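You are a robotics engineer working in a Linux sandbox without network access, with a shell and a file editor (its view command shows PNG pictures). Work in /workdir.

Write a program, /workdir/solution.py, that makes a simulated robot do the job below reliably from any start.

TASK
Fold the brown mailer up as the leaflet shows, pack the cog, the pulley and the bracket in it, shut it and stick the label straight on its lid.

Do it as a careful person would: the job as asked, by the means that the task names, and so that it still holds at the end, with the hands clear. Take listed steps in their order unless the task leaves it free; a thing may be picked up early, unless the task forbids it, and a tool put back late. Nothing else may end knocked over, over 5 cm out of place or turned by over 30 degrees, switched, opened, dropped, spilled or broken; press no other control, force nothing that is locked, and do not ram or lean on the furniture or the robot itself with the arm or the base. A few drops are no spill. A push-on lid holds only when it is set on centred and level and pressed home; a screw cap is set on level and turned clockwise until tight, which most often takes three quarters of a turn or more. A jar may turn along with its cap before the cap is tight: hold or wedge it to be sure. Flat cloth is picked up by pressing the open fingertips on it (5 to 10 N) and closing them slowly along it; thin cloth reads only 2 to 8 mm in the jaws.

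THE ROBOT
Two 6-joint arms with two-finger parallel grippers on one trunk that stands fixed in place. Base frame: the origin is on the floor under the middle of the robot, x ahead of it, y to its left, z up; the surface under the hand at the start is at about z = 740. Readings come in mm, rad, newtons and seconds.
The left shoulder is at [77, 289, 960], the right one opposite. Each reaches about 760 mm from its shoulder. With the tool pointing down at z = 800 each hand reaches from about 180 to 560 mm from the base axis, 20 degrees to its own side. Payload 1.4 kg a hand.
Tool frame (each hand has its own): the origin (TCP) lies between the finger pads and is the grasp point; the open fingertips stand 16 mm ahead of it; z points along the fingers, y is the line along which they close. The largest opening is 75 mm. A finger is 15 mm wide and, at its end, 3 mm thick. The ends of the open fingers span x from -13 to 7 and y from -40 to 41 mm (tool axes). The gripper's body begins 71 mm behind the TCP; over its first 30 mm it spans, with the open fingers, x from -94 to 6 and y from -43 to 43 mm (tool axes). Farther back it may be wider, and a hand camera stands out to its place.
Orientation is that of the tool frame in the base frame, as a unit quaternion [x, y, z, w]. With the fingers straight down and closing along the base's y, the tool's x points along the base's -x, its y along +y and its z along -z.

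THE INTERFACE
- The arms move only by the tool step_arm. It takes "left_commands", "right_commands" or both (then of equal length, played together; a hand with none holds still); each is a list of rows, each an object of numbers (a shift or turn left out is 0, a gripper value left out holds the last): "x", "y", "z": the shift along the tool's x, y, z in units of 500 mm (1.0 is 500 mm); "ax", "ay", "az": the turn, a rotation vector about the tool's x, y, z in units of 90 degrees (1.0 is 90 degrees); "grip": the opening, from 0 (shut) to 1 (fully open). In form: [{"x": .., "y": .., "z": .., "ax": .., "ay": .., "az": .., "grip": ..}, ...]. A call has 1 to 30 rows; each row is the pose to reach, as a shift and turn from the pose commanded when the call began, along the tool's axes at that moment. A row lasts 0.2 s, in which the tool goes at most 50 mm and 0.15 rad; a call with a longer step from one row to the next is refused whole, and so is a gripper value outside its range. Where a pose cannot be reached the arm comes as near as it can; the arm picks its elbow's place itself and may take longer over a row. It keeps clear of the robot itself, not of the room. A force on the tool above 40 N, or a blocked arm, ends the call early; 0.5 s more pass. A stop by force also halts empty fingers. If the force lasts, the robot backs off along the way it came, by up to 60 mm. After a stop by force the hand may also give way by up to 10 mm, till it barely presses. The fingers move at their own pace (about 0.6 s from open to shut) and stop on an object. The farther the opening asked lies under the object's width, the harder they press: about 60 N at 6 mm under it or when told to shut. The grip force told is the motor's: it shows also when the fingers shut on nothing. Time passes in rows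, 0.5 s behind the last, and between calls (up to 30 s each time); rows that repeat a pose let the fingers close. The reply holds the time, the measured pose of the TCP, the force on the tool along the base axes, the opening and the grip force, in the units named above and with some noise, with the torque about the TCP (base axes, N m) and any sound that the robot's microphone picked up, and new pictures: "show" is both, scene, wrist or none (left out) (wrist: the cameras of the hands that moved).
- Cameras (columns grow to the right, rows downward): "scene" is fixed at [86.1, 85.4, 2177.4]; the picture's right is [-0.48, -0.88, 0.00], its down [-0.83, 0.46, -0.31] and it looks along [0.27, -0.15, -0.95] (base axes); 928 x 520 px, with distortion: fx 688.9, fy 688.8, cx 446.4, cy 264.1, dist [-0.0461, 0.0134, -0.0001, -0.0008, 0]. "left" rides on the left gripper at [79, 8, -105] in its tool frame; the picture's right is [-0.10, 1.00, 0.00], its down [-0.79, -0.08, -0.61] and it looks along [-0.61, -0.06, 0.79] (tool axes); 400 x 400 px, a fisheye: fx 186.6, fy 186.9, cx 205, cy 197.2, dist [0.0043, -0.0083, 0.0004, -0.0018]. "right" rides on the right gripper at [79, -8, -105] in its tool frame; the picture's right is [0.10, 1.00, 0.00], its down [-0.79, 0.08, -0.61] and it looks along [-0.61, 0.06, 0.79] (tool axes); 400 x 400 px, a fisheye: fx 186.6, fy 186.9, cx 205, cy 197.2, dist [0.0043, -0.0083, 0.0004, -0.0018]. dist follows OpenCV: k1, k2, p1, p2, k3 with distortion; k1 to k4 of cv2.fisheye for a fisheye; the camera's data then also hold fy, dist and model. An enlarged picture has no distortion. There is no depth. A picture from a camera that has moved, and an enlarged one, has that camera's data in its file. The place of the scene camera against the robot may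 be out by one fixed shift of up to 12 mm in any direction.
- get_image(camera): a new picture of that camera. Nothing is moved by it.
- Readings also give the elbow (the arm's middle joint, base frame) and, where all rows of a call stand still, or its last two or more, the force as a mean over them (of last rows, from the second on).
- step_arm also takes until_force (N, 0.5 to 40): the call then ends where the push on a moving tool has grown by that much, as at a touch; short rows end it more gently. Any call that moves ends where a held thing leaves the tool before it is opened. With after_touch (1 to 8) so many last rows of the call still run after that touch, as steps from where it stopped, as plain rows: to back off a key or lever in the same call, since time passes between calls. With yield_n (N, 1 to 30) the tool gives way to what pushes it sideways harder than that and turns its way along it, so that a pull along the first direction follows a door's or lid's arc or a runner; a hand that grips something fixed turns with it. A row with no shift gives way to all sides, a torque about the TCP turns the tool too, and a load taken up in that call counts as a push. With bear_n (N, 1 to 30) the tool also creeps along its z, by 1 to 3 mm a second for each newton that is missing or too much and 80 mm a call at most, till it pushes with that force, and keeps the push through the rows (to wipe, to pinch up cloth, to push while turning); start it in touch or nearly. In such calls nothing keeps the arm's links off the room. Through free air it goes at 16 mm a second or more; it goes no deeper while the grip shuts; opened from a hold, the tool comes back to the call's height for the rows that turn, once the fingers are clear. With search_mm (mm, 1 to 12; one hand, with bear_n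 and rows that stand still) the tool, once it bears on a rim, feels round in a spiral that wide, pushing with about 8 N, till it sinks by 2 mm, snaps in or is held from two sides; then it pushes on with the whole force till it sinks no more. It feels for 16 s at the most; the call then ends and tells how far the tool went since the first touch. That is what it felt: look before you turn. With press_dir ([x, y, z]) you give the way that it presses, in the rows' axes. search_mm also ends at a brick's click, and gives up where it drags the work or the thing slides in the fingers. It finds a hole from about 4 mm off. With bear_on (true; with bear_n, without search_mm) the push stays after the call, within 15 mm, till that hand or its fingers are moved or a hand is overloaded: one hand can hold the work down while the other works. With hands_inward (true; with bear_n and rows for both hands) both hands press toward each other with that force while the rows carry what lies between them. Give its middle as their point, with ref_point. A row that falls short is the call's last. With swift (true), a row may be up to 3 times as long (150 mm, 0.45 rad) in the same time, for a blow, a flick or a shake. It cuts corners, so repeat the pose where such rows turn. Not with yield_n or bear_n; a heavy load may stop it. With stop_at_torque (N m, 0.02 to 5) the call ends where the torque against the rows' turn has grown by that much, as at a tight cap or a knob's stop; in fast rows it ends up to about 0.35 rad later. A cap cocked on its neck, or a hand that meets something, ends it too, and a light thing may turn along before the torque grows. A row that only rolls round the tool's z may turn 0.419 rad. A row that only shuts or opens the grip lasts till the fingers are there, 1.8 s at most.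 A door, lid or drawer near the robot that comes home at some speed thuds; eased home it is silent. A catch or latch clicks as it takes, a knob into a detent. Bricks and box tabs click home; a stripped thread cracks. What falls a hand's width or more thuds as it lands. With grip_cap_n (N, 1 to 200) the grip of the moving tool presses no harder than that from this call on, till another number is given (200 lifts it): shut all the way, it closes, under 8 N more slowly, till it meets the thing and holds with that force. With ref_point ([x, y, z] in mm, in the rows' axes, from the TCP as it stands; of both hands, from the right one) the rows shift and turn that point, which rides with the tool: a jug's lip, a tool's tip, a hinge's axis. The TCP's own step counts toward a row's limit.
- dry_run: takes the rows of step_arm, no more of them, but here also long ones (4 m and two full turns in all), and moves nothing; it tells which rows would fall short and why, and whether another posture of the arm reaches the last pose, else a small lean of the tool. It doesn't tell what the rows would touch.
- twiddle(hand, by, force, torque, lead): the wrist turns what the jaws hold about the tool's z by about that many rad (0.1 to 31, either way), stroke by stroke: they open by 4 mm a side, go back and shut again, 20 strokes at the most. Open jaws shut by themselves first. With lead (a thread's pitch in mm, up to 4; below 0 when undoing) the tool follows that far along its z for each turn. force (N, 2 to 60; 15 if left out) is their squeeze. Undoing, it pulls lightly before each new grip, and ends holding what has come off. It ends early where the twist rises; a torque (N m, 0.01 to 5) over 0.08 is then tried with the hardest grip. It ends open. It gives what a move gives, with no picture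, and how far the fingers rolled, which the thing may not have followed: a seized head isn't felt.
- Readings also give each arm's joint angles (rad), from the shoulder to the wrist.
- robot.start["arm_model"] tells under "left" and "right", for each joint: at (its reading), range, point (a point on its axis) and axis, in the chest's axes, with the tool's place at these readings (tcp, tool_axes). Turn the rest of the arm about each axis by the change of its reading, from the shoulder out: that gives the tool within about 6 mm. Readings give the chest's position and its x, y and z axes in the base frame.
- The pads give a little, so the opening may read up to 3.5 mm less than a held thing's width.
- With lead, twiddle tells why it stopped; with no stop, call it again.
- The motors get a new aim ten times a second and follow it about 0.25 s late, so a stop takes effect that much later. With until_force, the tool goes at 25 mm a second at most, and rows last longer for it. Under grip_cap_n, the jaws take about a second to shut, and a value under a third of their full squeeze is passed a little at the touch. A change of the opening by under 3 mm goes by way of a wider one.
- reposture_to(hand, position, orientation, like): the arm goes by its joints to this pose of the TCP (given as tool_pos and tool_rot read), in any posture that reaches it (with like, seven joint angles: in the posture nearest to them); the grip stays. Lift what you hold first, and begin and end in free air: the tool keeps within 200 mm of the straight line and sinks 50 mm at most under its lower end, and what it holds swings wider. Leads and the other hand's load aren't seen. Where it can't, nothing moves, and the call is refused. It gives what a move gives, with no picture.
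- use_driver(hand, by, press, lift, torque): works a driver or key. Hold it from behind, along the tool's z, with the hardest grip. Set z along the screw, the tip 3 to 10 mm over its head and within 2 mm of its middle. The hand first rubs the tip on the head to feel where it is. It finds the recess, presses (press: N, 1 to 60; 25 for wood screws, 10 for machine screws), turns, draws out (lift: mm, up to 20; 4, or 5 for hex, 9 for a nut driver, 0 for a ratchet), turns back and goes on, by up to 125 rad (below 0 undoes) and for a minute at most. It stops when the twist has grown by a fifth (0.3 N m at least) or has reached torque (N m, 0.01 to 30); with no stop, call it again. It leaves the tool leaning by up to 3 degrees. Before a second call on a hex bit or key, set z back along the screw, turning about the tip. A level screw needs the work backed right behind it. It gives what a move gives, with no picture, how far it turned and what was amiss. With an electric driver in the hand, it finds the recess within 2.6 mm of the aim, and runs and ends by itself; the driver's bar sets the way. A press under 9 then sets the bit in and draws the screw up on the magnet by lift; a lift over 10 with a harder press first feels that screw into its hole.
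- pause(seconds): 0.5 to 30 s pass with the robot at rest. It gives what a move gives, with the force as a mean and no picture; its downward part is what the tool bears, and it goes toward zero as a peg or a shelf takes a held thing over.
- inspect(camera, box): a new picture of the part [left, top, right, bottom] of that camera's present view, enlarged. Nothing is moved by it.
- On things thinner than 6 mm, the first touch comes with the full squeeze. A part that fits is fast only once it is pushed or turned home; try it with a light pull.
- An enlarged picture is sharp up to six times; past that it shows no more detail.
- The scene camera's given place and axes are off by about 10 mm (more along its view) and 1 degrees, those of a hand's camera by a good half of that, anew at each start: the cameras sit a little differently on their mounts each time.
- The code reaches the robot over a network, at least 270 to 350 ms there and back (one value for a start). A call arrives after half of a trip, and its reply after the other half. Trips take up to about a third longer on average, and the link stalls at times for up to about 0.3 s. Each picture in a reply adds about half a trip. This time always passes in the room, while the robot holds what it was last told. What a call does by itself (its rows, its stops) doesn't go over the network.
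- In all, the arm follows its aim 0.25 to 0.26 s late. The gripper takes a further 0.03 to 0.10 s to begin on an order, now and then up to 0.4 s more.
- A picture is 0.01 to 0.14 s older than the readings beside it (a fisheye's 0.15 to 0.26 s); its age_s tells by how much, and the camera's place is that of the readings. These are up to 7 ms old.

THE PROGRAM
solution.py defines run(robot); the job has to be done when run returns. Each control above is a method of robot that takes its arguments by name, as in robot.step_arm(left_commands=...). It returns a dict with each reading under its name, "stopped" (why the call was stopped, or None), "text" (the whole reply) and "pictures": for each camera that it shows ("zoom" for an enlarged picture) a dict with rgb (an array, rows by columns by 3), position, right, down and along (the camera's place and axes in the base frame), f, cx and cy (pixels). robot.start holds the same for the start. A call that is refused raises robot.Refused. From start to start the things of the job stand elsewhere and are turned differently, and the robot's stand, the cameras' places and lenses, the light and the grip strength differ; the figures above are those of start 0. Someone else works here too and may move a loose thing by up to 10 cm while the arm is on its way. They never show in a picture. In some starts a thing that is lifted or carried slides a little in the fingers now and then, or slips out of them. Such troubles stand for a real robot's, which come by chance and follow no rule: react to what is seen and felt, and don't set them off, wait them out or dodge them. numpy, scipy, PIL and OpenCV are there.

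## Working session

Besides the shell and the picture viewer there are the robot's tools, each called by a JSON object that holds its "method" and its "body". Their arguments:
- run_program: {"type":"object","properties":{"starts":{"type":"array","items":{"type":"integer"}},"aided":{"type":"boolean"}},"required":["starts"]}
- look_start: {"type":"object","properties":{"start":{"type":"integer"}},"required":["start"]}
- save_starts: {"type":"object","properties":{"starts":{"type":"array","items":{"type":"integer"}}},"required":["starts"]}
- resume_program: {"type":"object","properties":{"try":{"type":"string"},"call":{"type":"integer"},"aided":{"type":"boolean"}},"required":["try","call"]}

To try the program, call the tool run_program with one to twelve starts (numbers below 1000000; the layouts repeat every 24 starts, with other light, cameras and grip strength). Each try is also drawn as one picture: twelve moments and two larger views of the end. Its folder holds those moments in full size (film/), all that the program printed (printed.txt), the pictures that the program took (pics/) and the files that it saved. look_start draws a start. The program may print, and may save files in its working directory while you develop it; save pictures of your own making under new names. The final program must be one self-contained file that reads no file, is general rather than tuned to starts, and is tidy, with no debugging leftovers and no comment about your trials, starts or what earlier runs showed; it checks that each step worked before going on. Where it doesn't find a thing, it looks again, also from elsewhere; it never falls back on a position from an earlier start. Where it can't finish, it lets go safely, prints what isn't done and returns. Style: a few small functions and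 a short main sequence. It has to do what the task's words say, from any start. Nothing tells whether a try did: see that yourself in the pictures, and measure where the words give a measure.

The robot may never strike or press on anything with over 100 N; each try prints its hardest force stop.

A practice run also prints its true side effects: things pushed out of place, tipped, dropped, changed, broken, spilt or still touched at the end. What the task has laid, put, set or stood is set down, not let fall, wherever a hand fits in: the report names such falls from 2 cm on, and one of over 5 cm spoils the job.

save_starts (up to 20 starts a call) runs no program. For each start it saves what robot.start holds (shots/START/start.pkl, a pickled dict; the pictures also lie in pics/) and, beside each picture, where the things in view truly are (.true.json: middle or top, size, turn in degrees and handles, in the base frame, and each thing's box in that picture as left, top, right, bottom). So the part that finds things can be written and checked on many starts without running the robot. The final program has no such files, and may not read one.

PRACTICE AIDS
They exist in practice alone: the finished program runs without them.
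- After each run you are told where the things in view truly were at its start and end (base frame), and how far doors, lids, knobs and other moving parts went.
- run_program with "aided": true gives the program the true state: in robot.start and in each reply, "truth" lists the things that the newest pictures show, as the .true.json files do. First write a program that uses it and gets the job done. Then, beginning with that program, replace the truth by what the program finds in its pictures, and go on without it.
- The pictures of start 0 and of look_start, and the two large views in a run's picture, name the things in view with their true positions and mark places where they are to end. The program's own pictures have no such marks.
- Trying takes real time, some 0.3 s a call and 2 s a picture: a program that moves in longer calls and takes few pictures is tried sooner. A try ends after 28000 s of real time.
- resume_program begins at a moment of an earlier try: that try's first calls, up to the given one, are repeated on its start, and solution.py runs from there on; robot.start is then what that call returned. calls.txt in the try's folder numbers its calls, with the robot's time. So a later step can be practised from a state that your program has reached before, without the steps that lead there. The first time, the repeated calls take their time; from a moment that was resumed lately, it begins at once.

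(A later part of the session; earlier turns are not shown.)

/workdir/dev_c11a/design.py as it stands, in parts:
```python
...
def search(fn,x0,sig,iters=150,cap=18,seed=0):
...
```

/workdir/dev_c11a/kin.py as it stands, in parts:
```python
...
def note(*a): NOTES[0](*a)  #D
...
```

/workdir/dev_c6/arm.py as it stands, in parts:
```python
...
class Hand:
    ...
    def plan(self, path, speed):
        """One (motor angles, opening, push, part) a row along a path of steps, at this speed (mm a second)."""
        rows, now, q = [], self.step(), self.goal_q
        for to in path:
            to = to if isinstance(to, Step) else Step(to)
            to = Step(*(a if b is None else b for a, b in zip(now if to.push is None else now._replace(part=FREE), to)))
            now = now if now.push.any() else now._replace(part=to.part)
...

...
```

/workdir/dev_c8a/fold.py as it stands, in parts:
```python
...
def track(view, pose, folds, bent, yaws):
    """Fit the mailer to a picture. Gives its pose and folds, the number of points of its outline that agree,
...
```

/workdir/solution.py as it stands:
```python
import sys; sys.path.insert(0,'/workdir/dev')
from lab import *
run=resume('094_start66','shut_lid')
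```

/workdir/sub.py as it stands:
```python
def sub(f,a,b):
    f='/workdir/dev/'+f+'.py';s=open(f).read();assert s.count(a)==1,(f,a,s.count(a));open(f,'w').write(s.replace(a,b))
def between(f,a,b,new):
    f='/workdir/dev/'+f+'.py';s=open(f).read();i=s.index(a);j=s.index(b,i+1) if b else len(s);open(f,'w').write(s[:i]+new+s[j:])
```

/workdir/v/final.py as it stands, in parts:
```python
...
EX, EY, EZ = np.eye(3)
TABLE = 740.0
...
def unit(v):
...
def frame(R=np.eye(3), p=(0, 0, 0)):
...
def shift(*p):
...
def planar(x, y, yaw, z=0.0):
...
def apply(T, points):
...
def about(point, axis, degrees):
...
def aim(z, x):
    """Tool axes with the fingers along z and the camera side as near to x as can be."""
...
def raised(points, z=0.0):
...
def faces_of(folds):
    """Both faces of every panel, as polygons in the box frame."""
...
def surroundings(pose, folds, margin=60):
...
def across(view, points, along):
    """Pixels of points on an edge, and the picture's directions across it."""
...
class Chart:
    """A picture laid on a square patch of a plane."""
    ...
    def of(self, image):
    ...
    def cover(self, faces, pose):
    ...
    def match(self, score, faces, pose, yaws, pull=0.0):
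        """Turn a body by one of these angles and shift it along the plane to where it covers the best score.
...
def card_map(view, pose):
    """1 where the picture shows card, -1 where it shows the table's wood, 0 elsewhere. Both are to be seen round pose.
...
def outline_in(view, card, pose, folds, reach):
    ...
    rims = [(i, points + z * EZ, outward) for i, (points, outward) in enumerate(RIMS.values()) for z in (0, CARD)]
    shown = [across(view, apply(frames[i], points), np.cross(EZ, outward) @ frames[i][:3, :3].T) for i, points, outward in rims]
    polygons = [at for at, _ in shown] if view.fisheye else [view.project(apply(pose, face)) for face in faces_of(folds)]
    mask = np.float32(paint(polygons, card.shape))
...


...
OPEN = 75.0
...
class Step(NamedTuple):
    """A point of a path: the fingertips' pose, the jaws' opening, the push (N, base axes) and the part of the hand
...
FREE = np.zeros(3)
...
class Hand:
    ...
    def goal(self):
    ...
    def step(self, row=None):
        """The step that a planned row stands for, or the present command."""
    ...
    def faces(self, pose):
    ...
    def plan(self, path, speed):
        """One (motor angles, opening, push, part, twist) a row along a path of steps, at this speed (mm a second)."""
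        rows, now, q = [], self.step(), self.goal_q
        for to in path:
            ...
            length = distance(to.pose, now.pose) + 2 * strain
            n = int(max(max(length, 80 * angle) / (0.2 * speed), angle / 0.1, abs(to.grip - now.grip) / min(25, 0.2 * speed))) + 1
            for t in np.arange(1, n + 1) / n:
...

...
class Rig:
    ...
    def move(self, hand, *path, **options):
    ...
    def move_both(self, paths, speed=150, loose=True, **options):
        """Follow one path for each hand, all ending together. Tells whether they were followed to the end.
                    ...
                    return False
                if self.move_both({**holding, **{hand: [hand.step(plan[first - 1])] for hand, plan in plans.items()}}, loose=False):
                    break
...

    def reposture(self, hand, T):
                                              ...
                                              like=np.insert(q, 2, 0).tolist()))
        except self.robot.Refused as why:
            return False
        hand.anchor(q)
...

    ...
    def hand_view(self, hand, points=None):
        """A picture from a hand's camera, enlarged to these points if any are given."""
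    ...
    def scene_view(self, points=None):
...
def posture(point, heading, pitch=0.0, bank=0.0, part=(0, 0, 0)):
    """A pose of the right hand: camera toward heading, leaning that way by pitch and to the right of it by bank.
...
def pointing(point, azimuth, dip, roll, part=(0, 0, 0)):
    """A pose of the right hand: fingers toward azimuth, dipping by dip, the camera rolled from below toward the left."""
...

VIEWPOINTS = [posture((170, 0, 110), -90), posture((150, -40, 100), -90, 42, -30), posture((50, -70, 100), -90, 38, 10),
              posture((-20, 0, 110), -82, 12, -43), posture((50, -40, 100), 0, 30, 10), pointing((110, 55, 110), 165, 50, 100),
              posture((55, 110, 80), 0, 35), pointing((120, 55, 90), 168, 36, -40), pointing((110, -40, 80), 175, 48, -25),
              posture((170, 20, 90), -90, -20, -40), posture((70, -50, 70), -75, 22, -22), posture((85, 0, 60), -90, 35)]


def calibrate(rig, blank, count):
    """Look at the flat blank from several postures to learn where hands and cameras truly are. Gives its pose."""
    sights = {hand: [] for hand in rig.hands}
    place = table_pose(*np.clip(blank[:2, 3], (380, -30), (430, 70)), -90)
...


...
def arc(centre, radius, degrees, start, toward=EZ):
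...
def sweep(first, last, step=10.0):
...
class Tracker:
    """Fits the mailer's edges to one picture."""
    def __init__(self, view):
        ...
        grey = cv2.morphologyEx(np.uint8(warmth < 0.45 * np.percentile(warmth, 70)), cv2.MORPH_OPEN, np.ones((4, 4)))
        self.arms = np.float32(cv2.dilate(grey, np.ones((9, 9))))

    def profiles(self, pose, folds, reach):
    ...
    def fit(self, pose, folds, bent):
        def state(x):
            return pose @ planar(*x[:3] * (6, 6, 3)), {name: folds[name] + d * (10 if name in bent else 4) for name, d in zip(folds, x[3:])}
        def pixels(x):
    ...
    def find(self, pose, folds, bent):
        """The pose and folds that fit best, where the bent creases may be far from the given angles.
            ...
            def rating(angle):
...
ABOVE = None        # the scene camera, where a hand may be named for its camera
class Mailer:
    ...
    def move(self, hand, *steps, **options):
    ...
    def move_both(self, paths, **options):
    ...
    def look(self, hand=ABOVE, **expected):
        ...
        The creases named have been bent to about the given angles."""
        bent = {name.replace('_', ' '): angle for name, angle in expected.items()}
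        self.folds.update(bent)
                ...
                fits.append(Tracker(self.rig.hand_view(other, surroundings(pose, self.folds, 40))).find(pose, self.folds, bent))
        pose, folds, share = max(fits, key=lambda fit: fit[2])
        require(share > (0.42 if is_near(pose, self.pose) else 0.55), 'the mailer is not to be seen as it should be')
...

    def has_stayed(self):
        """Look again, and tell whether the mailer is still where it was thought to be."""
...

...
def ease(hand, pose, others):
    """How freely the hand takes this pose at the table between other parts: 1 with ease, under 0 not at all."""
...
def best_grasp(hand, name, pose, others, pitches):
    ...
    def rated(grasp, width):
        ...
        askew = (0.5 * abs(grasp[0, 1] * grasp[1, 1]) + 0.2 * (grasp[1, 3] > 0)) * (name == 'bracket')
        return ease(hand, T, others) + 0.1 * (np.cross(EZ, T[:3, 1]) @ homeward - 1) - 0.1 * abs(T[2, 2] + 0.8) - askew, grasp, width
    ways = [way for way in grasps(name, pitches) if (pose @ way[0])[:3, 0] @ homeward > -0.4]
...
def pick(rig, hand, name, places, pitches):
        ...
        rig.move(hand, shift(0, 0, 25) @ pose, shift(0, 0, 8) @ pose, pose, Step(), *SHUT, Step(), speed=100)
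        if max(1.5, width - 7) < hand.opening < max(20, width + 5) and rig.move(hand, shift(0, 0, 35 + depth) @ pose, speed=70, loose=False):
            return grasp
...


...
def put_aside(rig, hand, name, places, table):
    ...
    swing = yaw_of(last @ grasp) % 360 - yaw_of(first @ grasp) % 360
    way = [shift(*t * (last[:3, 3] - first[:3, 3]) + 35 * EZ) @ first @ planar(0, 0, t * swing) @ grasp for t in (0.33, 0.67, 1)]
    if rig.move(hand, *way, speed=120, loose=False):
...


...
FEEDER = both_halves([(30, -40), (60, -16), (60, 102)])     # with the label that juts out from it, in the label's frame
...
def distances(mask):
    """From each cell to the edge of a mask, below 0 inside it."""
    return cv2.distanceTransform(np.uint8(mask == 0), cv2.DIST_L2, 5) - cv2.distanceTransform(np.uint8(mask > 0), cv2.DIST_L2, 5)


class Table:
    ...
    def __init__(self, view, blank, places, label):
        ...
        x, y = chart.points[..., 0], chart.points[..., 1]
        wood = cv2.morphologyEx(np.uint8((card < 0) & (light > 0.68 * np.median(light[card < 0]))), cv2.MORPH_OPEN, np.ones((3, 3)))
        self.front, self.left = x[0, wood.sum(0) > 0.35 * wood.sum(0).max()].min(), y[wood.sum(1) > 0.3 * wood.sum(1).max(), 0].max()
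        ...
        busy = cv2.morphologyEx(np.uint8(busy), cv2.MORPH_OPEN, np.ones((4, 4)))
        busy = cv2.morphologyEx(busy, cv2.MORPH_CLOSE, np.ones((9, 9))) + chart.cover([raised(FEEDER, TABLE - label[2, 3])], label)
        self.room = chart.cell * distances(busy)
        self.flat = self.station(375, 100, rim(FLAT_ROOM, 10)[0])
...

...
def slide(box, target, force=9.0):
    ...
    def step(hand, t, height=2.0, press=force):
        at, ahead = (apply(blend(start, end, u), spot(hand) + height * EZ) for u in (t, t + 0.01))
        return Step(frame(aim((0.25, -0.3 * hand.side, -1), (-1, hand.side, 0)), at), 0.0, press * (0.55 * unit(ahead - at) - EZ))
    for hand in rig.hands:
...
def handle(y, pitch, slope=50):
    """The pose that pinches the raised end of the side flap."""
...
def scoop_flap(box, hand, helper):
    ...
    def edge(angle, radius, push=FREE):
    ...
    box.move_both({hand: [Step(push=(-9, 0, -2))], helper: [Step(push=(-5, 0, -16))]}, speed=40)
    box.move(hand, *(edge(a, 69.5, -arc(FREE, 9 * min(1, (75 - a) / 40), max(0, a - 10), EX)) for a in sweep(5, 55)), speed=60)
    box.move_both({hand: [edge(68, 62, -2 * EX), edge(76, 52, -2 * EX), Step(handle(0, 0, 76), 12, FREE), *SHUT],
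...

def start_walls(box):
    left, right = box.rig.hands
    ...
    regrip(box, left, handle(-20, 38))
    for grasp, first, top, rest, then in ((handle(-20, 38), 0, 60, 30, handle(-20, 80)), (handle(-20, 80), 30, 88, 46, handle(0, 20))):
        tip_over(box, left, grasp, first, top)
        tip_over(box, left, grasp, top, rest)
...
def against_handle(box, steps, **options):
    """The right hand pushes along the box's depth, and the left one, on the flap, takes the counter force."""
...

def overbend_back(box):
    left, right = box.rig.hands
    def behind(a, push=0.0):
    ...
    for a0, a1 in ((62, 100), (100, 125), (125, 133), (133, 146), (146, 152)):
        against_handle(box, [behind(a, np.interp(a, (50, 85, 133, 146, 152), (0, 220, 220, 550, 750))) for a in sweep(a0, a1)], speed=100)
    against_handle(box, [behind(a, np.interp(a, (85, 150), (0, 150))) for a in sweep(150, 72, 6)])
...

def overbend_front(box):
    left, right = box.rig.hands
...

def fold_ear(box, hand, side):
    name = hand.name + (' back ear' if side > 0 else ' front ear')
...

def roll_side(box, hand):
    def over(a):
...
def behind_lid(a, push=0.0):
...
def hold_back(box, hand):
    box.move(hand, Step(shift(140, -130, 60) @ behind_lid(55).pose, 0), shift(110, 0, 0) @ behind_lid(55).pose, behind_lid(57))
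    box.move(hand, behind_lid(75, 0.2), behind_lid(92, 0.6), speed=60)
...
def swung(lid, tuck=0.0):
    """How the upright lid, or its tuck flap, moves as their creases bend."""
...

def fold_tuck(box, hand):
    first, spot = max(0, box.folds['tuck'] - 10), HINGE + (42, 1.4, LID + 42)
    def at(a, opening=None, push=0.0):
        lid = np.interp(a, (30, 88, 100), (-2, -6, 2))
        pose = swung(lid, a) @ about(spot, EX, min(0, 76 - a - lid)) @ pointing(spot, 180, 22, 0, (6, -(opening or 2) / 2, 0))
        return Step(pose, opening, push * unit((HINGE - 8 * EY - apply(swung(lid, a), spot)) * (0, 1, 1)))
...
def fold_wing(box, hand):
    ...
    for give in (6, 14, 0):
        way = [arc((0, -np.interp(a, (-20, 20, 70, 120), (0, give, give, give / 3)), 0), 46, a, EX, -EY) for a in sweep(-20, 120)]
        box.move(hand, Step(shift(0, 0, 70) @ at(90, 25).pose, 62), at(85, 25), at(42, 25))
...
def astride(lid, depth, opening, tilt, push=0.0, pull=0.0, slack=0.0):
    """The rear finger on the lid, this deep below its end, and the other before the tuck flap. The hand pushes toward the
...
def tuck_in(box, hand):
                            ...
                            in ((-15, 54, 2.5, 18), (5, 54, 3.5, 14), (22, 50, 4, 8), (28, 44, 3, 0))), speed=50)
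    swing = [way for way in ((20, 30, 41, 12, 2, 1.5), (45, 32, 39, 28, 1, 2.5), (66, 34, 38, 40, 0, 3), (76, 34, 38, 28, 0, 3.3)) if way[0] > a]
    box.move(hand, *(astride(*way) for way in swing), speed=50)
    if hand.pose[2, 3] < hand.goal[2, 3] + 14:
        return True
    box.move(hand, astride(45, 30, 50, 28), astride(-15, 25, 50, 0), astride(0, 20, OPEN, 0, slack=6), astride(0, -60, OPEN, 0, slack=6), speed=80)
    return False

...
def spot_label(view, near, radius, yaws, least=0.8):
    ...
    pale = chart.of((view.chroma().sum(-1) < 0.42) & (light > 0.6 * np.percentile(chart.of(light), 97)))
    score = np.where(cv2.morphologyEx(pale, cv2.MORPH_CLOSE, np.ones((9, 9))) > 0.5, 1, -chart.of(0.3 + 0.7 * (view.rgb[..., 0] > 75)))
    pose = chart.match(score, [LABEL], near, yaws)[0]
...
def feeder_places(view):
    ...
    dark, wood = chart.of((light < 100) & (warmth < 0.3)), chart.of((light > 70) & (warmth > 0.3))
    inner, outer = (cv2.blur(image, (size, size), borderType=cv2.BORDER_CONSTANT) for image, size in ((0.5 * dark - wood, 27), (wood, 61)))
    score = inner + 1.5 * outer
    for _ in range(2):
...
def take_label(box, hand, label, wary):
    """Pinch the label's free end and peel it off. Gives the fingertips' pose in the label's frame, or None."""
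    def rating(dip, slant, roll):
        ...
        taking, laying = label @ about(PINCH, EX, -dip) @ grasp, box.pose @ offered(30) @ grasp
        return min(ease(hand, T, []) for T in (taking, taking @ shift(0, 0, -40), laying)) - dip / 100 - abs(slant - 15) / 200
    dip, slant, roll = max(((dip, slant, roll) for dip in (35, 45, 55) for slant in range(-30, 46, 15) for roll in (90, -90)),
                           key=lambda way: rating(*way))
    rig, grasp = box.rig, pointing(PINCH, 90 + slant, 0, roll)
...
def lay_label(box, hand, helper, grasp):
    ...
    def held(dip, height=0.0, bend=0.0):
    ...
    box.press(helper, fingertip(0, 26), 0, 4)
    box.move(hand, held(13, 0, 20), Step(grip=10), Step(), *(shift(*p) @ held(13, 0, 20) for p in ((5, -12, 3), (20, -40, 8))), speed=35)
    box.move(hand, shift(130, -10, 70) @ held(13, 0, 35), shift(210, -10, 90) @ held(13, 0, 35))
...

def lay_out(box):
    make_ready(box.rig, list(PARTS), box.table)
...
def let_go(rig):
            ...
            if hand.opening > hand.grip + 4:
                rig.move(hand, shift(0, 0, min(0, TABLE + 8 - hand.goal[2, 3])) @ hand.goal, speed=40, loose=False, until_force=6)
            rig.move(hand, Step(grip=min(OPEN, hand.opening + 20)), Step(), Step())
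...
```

```bash
cd /workdir; cp -r dev dev_c11b; python - <<'E'
from sub import *
sub('cam',"""    shown = [across(view, apply(frames[i], points), np.cross(EZ, outward) @ frames[i][:3, :3].T) for i, points, outward in rims]""",
"""    shown = [across(view, apply(frames[i], points), np.cross(EZ, outward) @ frames[i][:3, :3].T)
             for i, points, outward in rims]""")
sub('arm',"""            n = int(max(max(length, 80 * angle) / (0.2 * speed), angle / 0.1, abs(to.grip - now.grip) / min(25, 0.2 * speed))) + 1""",
"""            n = int(max(max(length, 80 * angle) / stride, angle / 0.1, abs(to.grip - now.grip) / min(25, stride))) + 1""")
sub('arm',"rows, now, q = [], self.step(), self.goal_q","rows, now, q, stride = [], self.step(), self.goal_q, 0.2 * speed")
sub('arm',"push, part, twist) a row","push, part) a row")
sub('arm',"""                if self.move_both({**holding, **{hand: [hand.step(plan[first - 1])] for hand, plan in plans.items()}}, loose=False):""",
"""                rejoining = {hand: [hand.step(plan[first - 1])] for hand, plan in plans.items()}
                if self.move_both({**holding, **rejoining}, loose=False):""")
sub('arm',"""Refused as why:
            note('refused', why)  #D""","""Refused:
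            note('refused')  #D""")
between('calib',"VIEWPOINTS = ","def calibrate",'''VIEWPOINTS = [
    posture((170, 0, 110), -90), posture((150, -40, 100), -90, 42, -30), posture((50, -70, 100), -90, 38, 10),
    posture((-20, 0, 110), -82, 12, -43), posture((50, -40, 100), 0, 30, 10), pointing((110, 55, 110), 165, 50, 100),
    posture((55, 110, 80), 0, 35), pointing((120, 55, 90), 168, 36, -40), pointing((110, -40, 80), 175, 48, -25),
    posture((170, 20, 90), -90, -20, -40), posture((70, -50, 70), -75, 22, -22), posture((85, 0, 60), -90, 35),
]


''')
sub('fold',"""            return pose @ planar(*x[:3] * (6, 6, 3)), {name: folds[name] + d * (10 if name in bent else 4) for name, d in zip(folds, x[3:])}""",
"""            angles = {name: folds[name] + d * (10 if name in bent else 4) for name, d in zip(folds, x[3:])}
            return pose @ planar(*x[:3] * (6, 6, 3)), angles""")
between('fold',"        bent = {name.replace","        pose, folds, share = max(fits",'''        def track(camera, pose):
            near = surroundings(pose, self.folds, 40)
            view = self.rig.hand_view(camera, near) if camera else self.rig.scene_view(near)
            return Tracker(view).find(pose, self.folds, bent)
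        bent = {name.replace('_', ' '): angle for name, angle in expected.items()}
        self.folds.update(bent)
        fits = [track(hand, self.pose)]
        if fits[0][2] < 0.68:
            fits.append(track(ABOVE, self.search()))
        for other in self.rig.hands:
            pose, _, share = max(fits, key=lambda fit: fit[2])
            if share <= 0.55 and other is not hand and other.faces(pose):
                fits.append(track(other, pose))
                note('extra look', share, fits[-1][2])  #D
''')
sub('fold',"    def has_stayed(self):",'''    def search(self):
        """Where the mailer's shape best covers the card that shows from above, well round its last place."""
        view = self.rig.scene_view(surroundings(self.pose, self.folds, 130))
        chart = Chart(view, self.pose, 480, 3)
        return chart.match(chart.of(card_map(view, self.pose)), faces_of(self.folds), self.pose, range(-48, 49, 3), 2e-4)[0]

    def has_stayed(self):''')
sub('parts',"""        return ease(hand, T, others) + 0.1 * (np.cross(EZ, T[:3, 1]) @ homeward - 1) - 0.1 * abs(T[2, 2] + 0.8) - askew, grasp, width""",
"""        awkward = 0.1 * (1 - np.cross(EZ, T[:3, 1]) @ homeward + abs(T[2, 2] + 0.8))
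        return ease(hand, T, others) - awkward - askew, grasp, width""")
sub('parts',"""        if max(1.5, width - 7) < hand.opening < max(20, width + 5) and rig.move(hand, shift(0, 0, 35 + depth) @ pose, speed=70, loose=False):""",
"""        held = max(1.5, width - 7) < hand.opening < max(20, width + 5)
        if held and rig.move(hand, shift(0, 0, 35 + depth) @ pose, speed=70, loose=False):""")
sub('parts',"""    way = [shift(*t * (last[:3, 3] - first[:3, 3]) + 35 * EZ) @ first @ planar(0, 0, t * swing) @ grasp for t in (0.33, 0.67, 1)]""",
"""    way = [shift(*t * (last - first)[:3, 3] + 35 * EZ) @ first @ planar(0, 0, t * swing) @ grasp for t in (0.33, 0.67, 1)]""")
sub('table',"""    return cv2.distanceTransform(np.uint8(mask == 0), cv2.DIST_L2, 5) - cv2.distanceTransform(np.uint8(mask > 0), cv2.DIST_L2, 5)""",
"""    outside, inside = (cv2.distanceTransform(np.uint8(cells), cv2.DIST_L2, 5) for cells in (mask == 0, mask > 0))
    return outside - inside""")
between('table',"        wood = cv2.morph","        loose = ","""        wood = (card < 0) & (light > 0.68 * np.median(light[card < 0]))
        wood = cv2.morphologyEx(np.uint8(wood), cv2.MORPH_OPEN, np.ones((3, 3)))
        self.front = x[0, wood.sum(0) > 0.35 * wood.sum(0).max()].min()
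        self.left = y[wood.sum(1) > 0.3 * wood.sum(1).max(), 0].max()
""")
sub('table',"""np.ones((9, 9))) + chart.cover([raised(FEEDER, TABLE - label[2, 3])], label)
        self.room = chart.cell * distances(busy)""","""np.ones((9, 9)))
        self.room = chart.cell * distances(busy + chart.cover([raised(FEEDER, TABLE - label[2, 3])], label))""")
sub('table',"""        return Step(frame(aim((0.25, -0.3 * hand.side, -1), (-1, hand.side, 0)), at), 0.0, press * (0.55 * unit(ahead - at) - EZ))""",
"""        axes = aim((0.25, -0.3 * hand.side, -1), (-1, hand.side, 0))
        return Step(frame(axes, at), 0.0, press * (0.55 * unit(ahead - at) - EZ))""")
sub('steps',"""    box.move(hand, *(edge(a, 69.5, -arc(FREE, 9 * min(1, (75 - a) / 40), max(0, a - 10), EX)) for a in sweep(5, 55)), speed=60)""",
"""    rising = [edge(a, 69.5, -arc(FREE, 9 * min(1, (75 - a) / 40), max(0, a - 10), EX)) for a in sweep(5, 55)]
    box.move(hand, *rising, speed=60)""")
sub('steps',"""    for grasp, first, top, rest, then in ((handle(-20, 38), 0, 60, 30, handle(-20, 80)), (handle(-20, 80), 30, 88, 46, handle(0, 20))):""",
"""    for grasp, first, top, rest, then in ((handle(-20, 38), 0, 60, 30, handle(-20, 80)),
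                                          (handle(-20, 80), 30, 88, 46, handle(0, 20))):""")
sub('steps',"""        against_handle(box, [behind(a, np.interp(a, (50, 85, 133, 146, 152), (0, 220, 220, 550, 750))) for a in sweep(a0, a1)], speed=100)""",
"""        steps = [behind(a, np.interp(a, (50, 85, 133, 146, 152), (0, 220, 220, 550, 750))) for a in sweep(a0, a1)]
        against_handle(box, steps, speed=100)""")
sub('steps',"""    box.move(hand, Step(shift(140, -130, 60) @ behind_lid(55).pose, 0), shift(110, 0, 0) @ behind_lid(55).pose, behind_lid(57))""",
"""    start = behind_lid(55).pose
    box.move(hand, Step(shift(140, -130, 60) @ start, 0), shift(110, 0, 0) @ start, behind_lid(57))""")
sub('shut',"""        pose = swung(lid, a) @ about(spot, EX, min(0, 76 - a - lid)) @ pointing(spot, 180, 22, 0, (6, -(opening or 2) / 2, 0))""",
"""        touch = pointing(spot, 180, 22, 0, (6, -(opening or 2) / 2, 0))
        pose = swung(lid, a) @ about(spot, EX, min(0, 76 - a - lid)) @ touch""")
sub('shut',"""        way = [arc((0, -np.interp(a, (-20, 20, 70, 120), (0, give, give, give / 3)), 0), 46, a, EX, -EY) for a in sweep(-20, 120)]""",
"""        way = [arc(-give * np.interp(a, (-20, 20, 70, 145), (0, 1, 1, 0)) * EY, 46, a, EX, -EY) for a in sweep(-20, 120)]""")
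sub('shut',"""    swing = [way for way in ((20, 30, 41, 12, 2, 1.5), (45, 32, 39, 28, 1, 2.5), (66, 34, 38, 40, 0, 3), (76, 34, 38, 28, 0, 3.3)) if way[0] > a]
    box.move(hand, *(astride(*way) for way in swing), speed=50)""",
"""    swing = ((20, 30, 41, 12, 2, 1.5), (45, 32, 39, 28, 1, 2.5), (66, 34, 38, 40, 0, 3), (76, 34, 38, 28, 0, 3.3))
    box.move(hand, *(astride(*way) for way in swing if way[0] > a), speed=50)""")
sub('shut',"astride(-15, 25, 50, 0), astride(0, 20, OPEN, 0, slack=6), astride(0, -60","astride(-15, 25, 50, 0), astride(0, 20, OPEN, 0, slack=6),\n             astride(0, -60")
sub('label',"""    score = np.where(cv2.morphologyEx(pale, cv2.MORPH_CLOSE, np.ones((9, 9))) > 0.5, 1, -chart.of(0.3 + 0.7 * (view.rgb[..., 0] > 75)))""",
"""    pale = cv2.morphologyEx(pale, cv2.MORPH_CLOSE, np.ones((9, 9)))
    score = np.where(pale > 0.5, 1, -chart.of(0.3 + 0.7 * (view.rgb[..., 0] > 75)))""")
sub('label',"BORDER_CONSTANT) for image, size in","BORDER_CONSTANT)\n                    for image, size in")
sub('label',"""        return min(ease(hand, T, []) for T in (taking, taking @ shift(0, 0, -40), laying)) - dip / 100 - abs(slant - 15) / 200
    dip, slant, roll = max(((dip, slant, roll) for dip in (35, 45, 55) for slant in range(-30, 46, 15) for roll in (90, -90)),
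                           key=lambda way: rating(*way))""","""        least = min(ease(hand, T, []) for T in (taking, taking @ shift(0, 0, -40), laying))
        return least - dip / 100 - abs(slant - 15) / 200
    ways = [(dip, slant, roll) for dip in (35, 45, 55) for slant in range(-30, 46, 15) for roll in (90, -90)]
    dip, slant, roll = max(ways, key=lambda way: rating(*way))""")
sub('label',"""    box.move(hand, held(13, 0, 20), Step(grip=10), Step(), *(shift(*p) @ held(13, 0, 20) for p in ((5, -12, 3), (20, -40, 8))), speed=35)""",
"""    low = held(13, 0, 20)
    box.move(hand, low, Step(grip=10), Step(), shift(5, -12, 3) @ low, shift(20, -40, 8) @ low, speed=35)""")
sub('main',"""                rig.move(hand, shift(0, 0, min(0, TABLE + 8 - hand.goal[2, 3])) @ hand.goal, speed=40, loose=False, until_force=6)""",
"""                low = shift(0, 0, min(0, TABLE + 8 - hand.goal[2, 3])) @ hand.goal
                rig.move(hand, low, speed=40, loose=False, until_force=6)""")
def doc(f,head,text): sub(f,head+'\n',head+'\n    """'+text+'"""\n')
doc('steps','def start_walls(box):','Start the front and back creases: one hand holds the wall down, the other tips the floor up by a side flap.')
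doc('steps','def overbend_back(box):','Push the back wall far past upright from behind, so that it springs back to about a right angle.')
doc('steps','def overbend_front(box):','Hook the front wall far past upright, so that it springs back to about a right angle.')
doc('steps','def fold_ear(box, hand, side):','Push an ear of the back wall (side 1) or of the front wall (side -1) well into the box. Tells whether it stays in.')
doc('steps','def roll_side(box, hand):','Roll the side flap over the ears and down into the box, with a finger on either side of the wall.')
doc('shut','def fold_tuck(box, hand):','Bend the tuck flap while pushing toward the hinge, so that the lid does not bend instead. Tells whether it stays.')
doc('main','def lay_out(box):','Clear the parts out of the way and slide the flat blank to where both hands reach it well.')
sub('label','''"""Pinch the label's free end and peel it off. Gives the fingertips' pose in the label's frame, or None."""''','''"""Pinch the label's free end and peel it off; if wary, only when the hand's camera sees it too.
    Gives the fingertips' pose in the label's frame, or None."""''')
E
python build.py; python chk.py | grep -v "^unused"; awk 'length>125' v/final.py; python build.py /workdir/solution.py; python -c "import solution"; grep -n "note(\|NOTES\|peek\|#D" solution.py; sed -n 1,150p solution.py
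```

```text
1977 lines
long lines 0
1977 lines
"""Fold the mailer, pack the cog, the bracket and the pulley, shut the lid and stick the label on."""
import re
from typing import NamedTuple

import cv2
import numpy as np
from scipy.optimize import least_squares
from scipy.spatial.transform import Rotation as Rot

# ---------------------------------------------------------------- geometry
HANDS = ('left', 'right')
SIDE = {'left': 1.0, 'right': -1.0}
EX, EY, EZ = np.eye(3)
TABLE = 740.0
TIP = np.array([0.0, 0.0, 16.0])            # middle of the shut fingertips, tool frame


def vec(*v):
    return np.array(v, float)


def unit(v):
    v = np.asarray(v, float)
    return v / np.linalg.norm(v, axis=-1, keepdims=True)


def rotation(rotvec):
    return cv2.Rodrigues(np.asarray(rotvec, float))[0]


def rotvec(R):
    half = vec(R[2, 1] - R[1, 2], R[0, 2] - R[2, 0], R[1, 0] - R[0, 1]) / 2
    sin, cos = np.linalg.norm(half), (np.trace(R) - 1) / 2
    return half * np.arctan2(sin, cos) / max(sin, 1e-30) if cos > -0.99 else Rot.from_matrix(R).as_rotvec()


def turn(axis, degrees):
    return rotation(np.asarray(axis, float) * np.radians(degrees))


def frame(R=np.eye(3), p=(0, 0, 0)):
    T = np.eye(4)
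    T[:3, :3], T[:3, 3] = R, p
    return T


def shift(*p):
    return frame(p=p)


def planar(x, y, yaw, z=0.0):
    return frame(turn(EZ, yaw), (x, y, z))


def table_pose(x, y, yaw=0.0):
    return planar(x, y, yaw, TABLE)


def yaw_of(T):
    return np.degrees(np.arctan2(T[1, 0], T[0, 0]))


def inverse(T):
    return frame(T[:3, :3].T, -T[:3, :3].T @ T[:3, 3])


def apply(T, points):
    return np.asarray(points, float) @ T[:3, :3].T + T[:3, 3]


def about(point, axis, degrees):
    R = turn(axis, degrees)
    return frame(R, point - R @ point)


def nudge(six):
    return frame(rotation(six[3:6]), six[:3])


def blend(A, B, t):
    R = A[:3, :3] @ rotation(t * rotvec(A[:3, :3].T @ B[:3, :3]))
    return frame(R, A[:3, 3] + t * (B[:3, 3] - A[:3, 3]))


def aim(z, x):
    """Tool axes with the fingers along z and the camera side as near to x as can be."""
    z = unit(z)
    x = unit(np.asarray(x, float) - z * np.dot(x, z))
    return np.column_stack([x, np.cross(z, x), z])


def distance(A, B):
    return np.linalg.norm(A[:3, 3] - B[:3, 3])


def is_near(A, B):
    return distance(A, B) < 12 and abs(yaw_of(inverse(A) @ B)) < 7


def wrap(degrees, period=360.0):
    return (degrees + period / 2) % period - period / 2


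# ---------------------------------------------------------------- arm kinematics
Q_REST = vec(0, 0, np.pi / 2, np.pi / 2, np.pi / 2, 0)
Q_LOW = vec(-2.583, -1.536, 0.42, -1.536, 0.035, -2.059)
Q_HIGH = vec(3.019, 2.059, 3.054, 1.536, 3.107, 2.059)


def chain(hand, q):
    """Frames of the six links and of the fingertips at joint angles q."""
    s = SIDE[hand]
    y = 300 * s
    joints = (((60, y, 919), -s * EZ), ((80, y, 960), EY), ((80, y, 1224), EY),
              ((325, y, 1284), EY), ((325, y, 1210), s * EX), ((325, y, 1175), s * EZ))
    T, points, axes = np.eye(4), [], []
    for (p, axis), angle in zip(joints, np.degrees(q - Q_REST)):
        points.append(apply(T, p))
        axes.append(T[:3, :3] @ axis)
        T = T @ about(vec(*p), axis, angle)
    tips = T @ frame(np.diag([-1.0, 1, -1]), (281, y, 1043.7 - TIP[2]))
    return np.array(points), np.array(axes), tips


def jacobian(points, axes, p):
    return np.vstack([np.cross(axes, p - points).T, axes.T])


def solve_arm(hand, T, q=None, room=0.03):
    """Joint angles that put the fingertips at T, and their margin (rad) to the ends of their ranges.
    Where a joint would run out of room the hand leans instead, and the lean is taken off the margin."""
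    if q is None:
        d = T[:3, 3] - 170 * T[:3, 2] - 44 * T[:3, 0] - vec(60, 300 * SIDE[hand], 0)
        q = vec(-SIDE[hand] * np.arctan2(d[1], d[0]), 0.6, 1.6, 0.8, np.pi / 2, 0)
        q[5] = -SIDE[hand] * rotvec(chain(hand, q)[2][:3, :3].T @ aim(chain(hand, q)[2][:3, 2], T[:3, 0]))[2]
    scale, low, high = vec(30, 30, 30, 1, 1, 1), Q_LOW + room, Q_HIGH - room
    for _ in range(40):
        q = np.clip(q, low, high)
        points, axes, now = chain(hand, q)
        error = np.r_[T[:3, 3] - now[:3, 3], rotvec(T[:3, :3] @ now[:3, :3].T)] / scale
        J = jacobian(points, axes, now[:3, 3]) / scale[:, None]
        for _ in range(3):
            step = np.linalg.solve(J.T @ J + (1e-3 + 0.3 * np.linalg.norm(error)) * np.eye(6), J.T @ error)
            at_end = np.where(step < 0, q <= low, q >= high) * np.abs(step)
            if not at_end.any():
                break
            J[:, at_end.argmax()] = 0
        if np.abs(step).max() < 1e-4:
            break
        q = q + step / max(1.0, np.abs(step).max() / 0.4)
```

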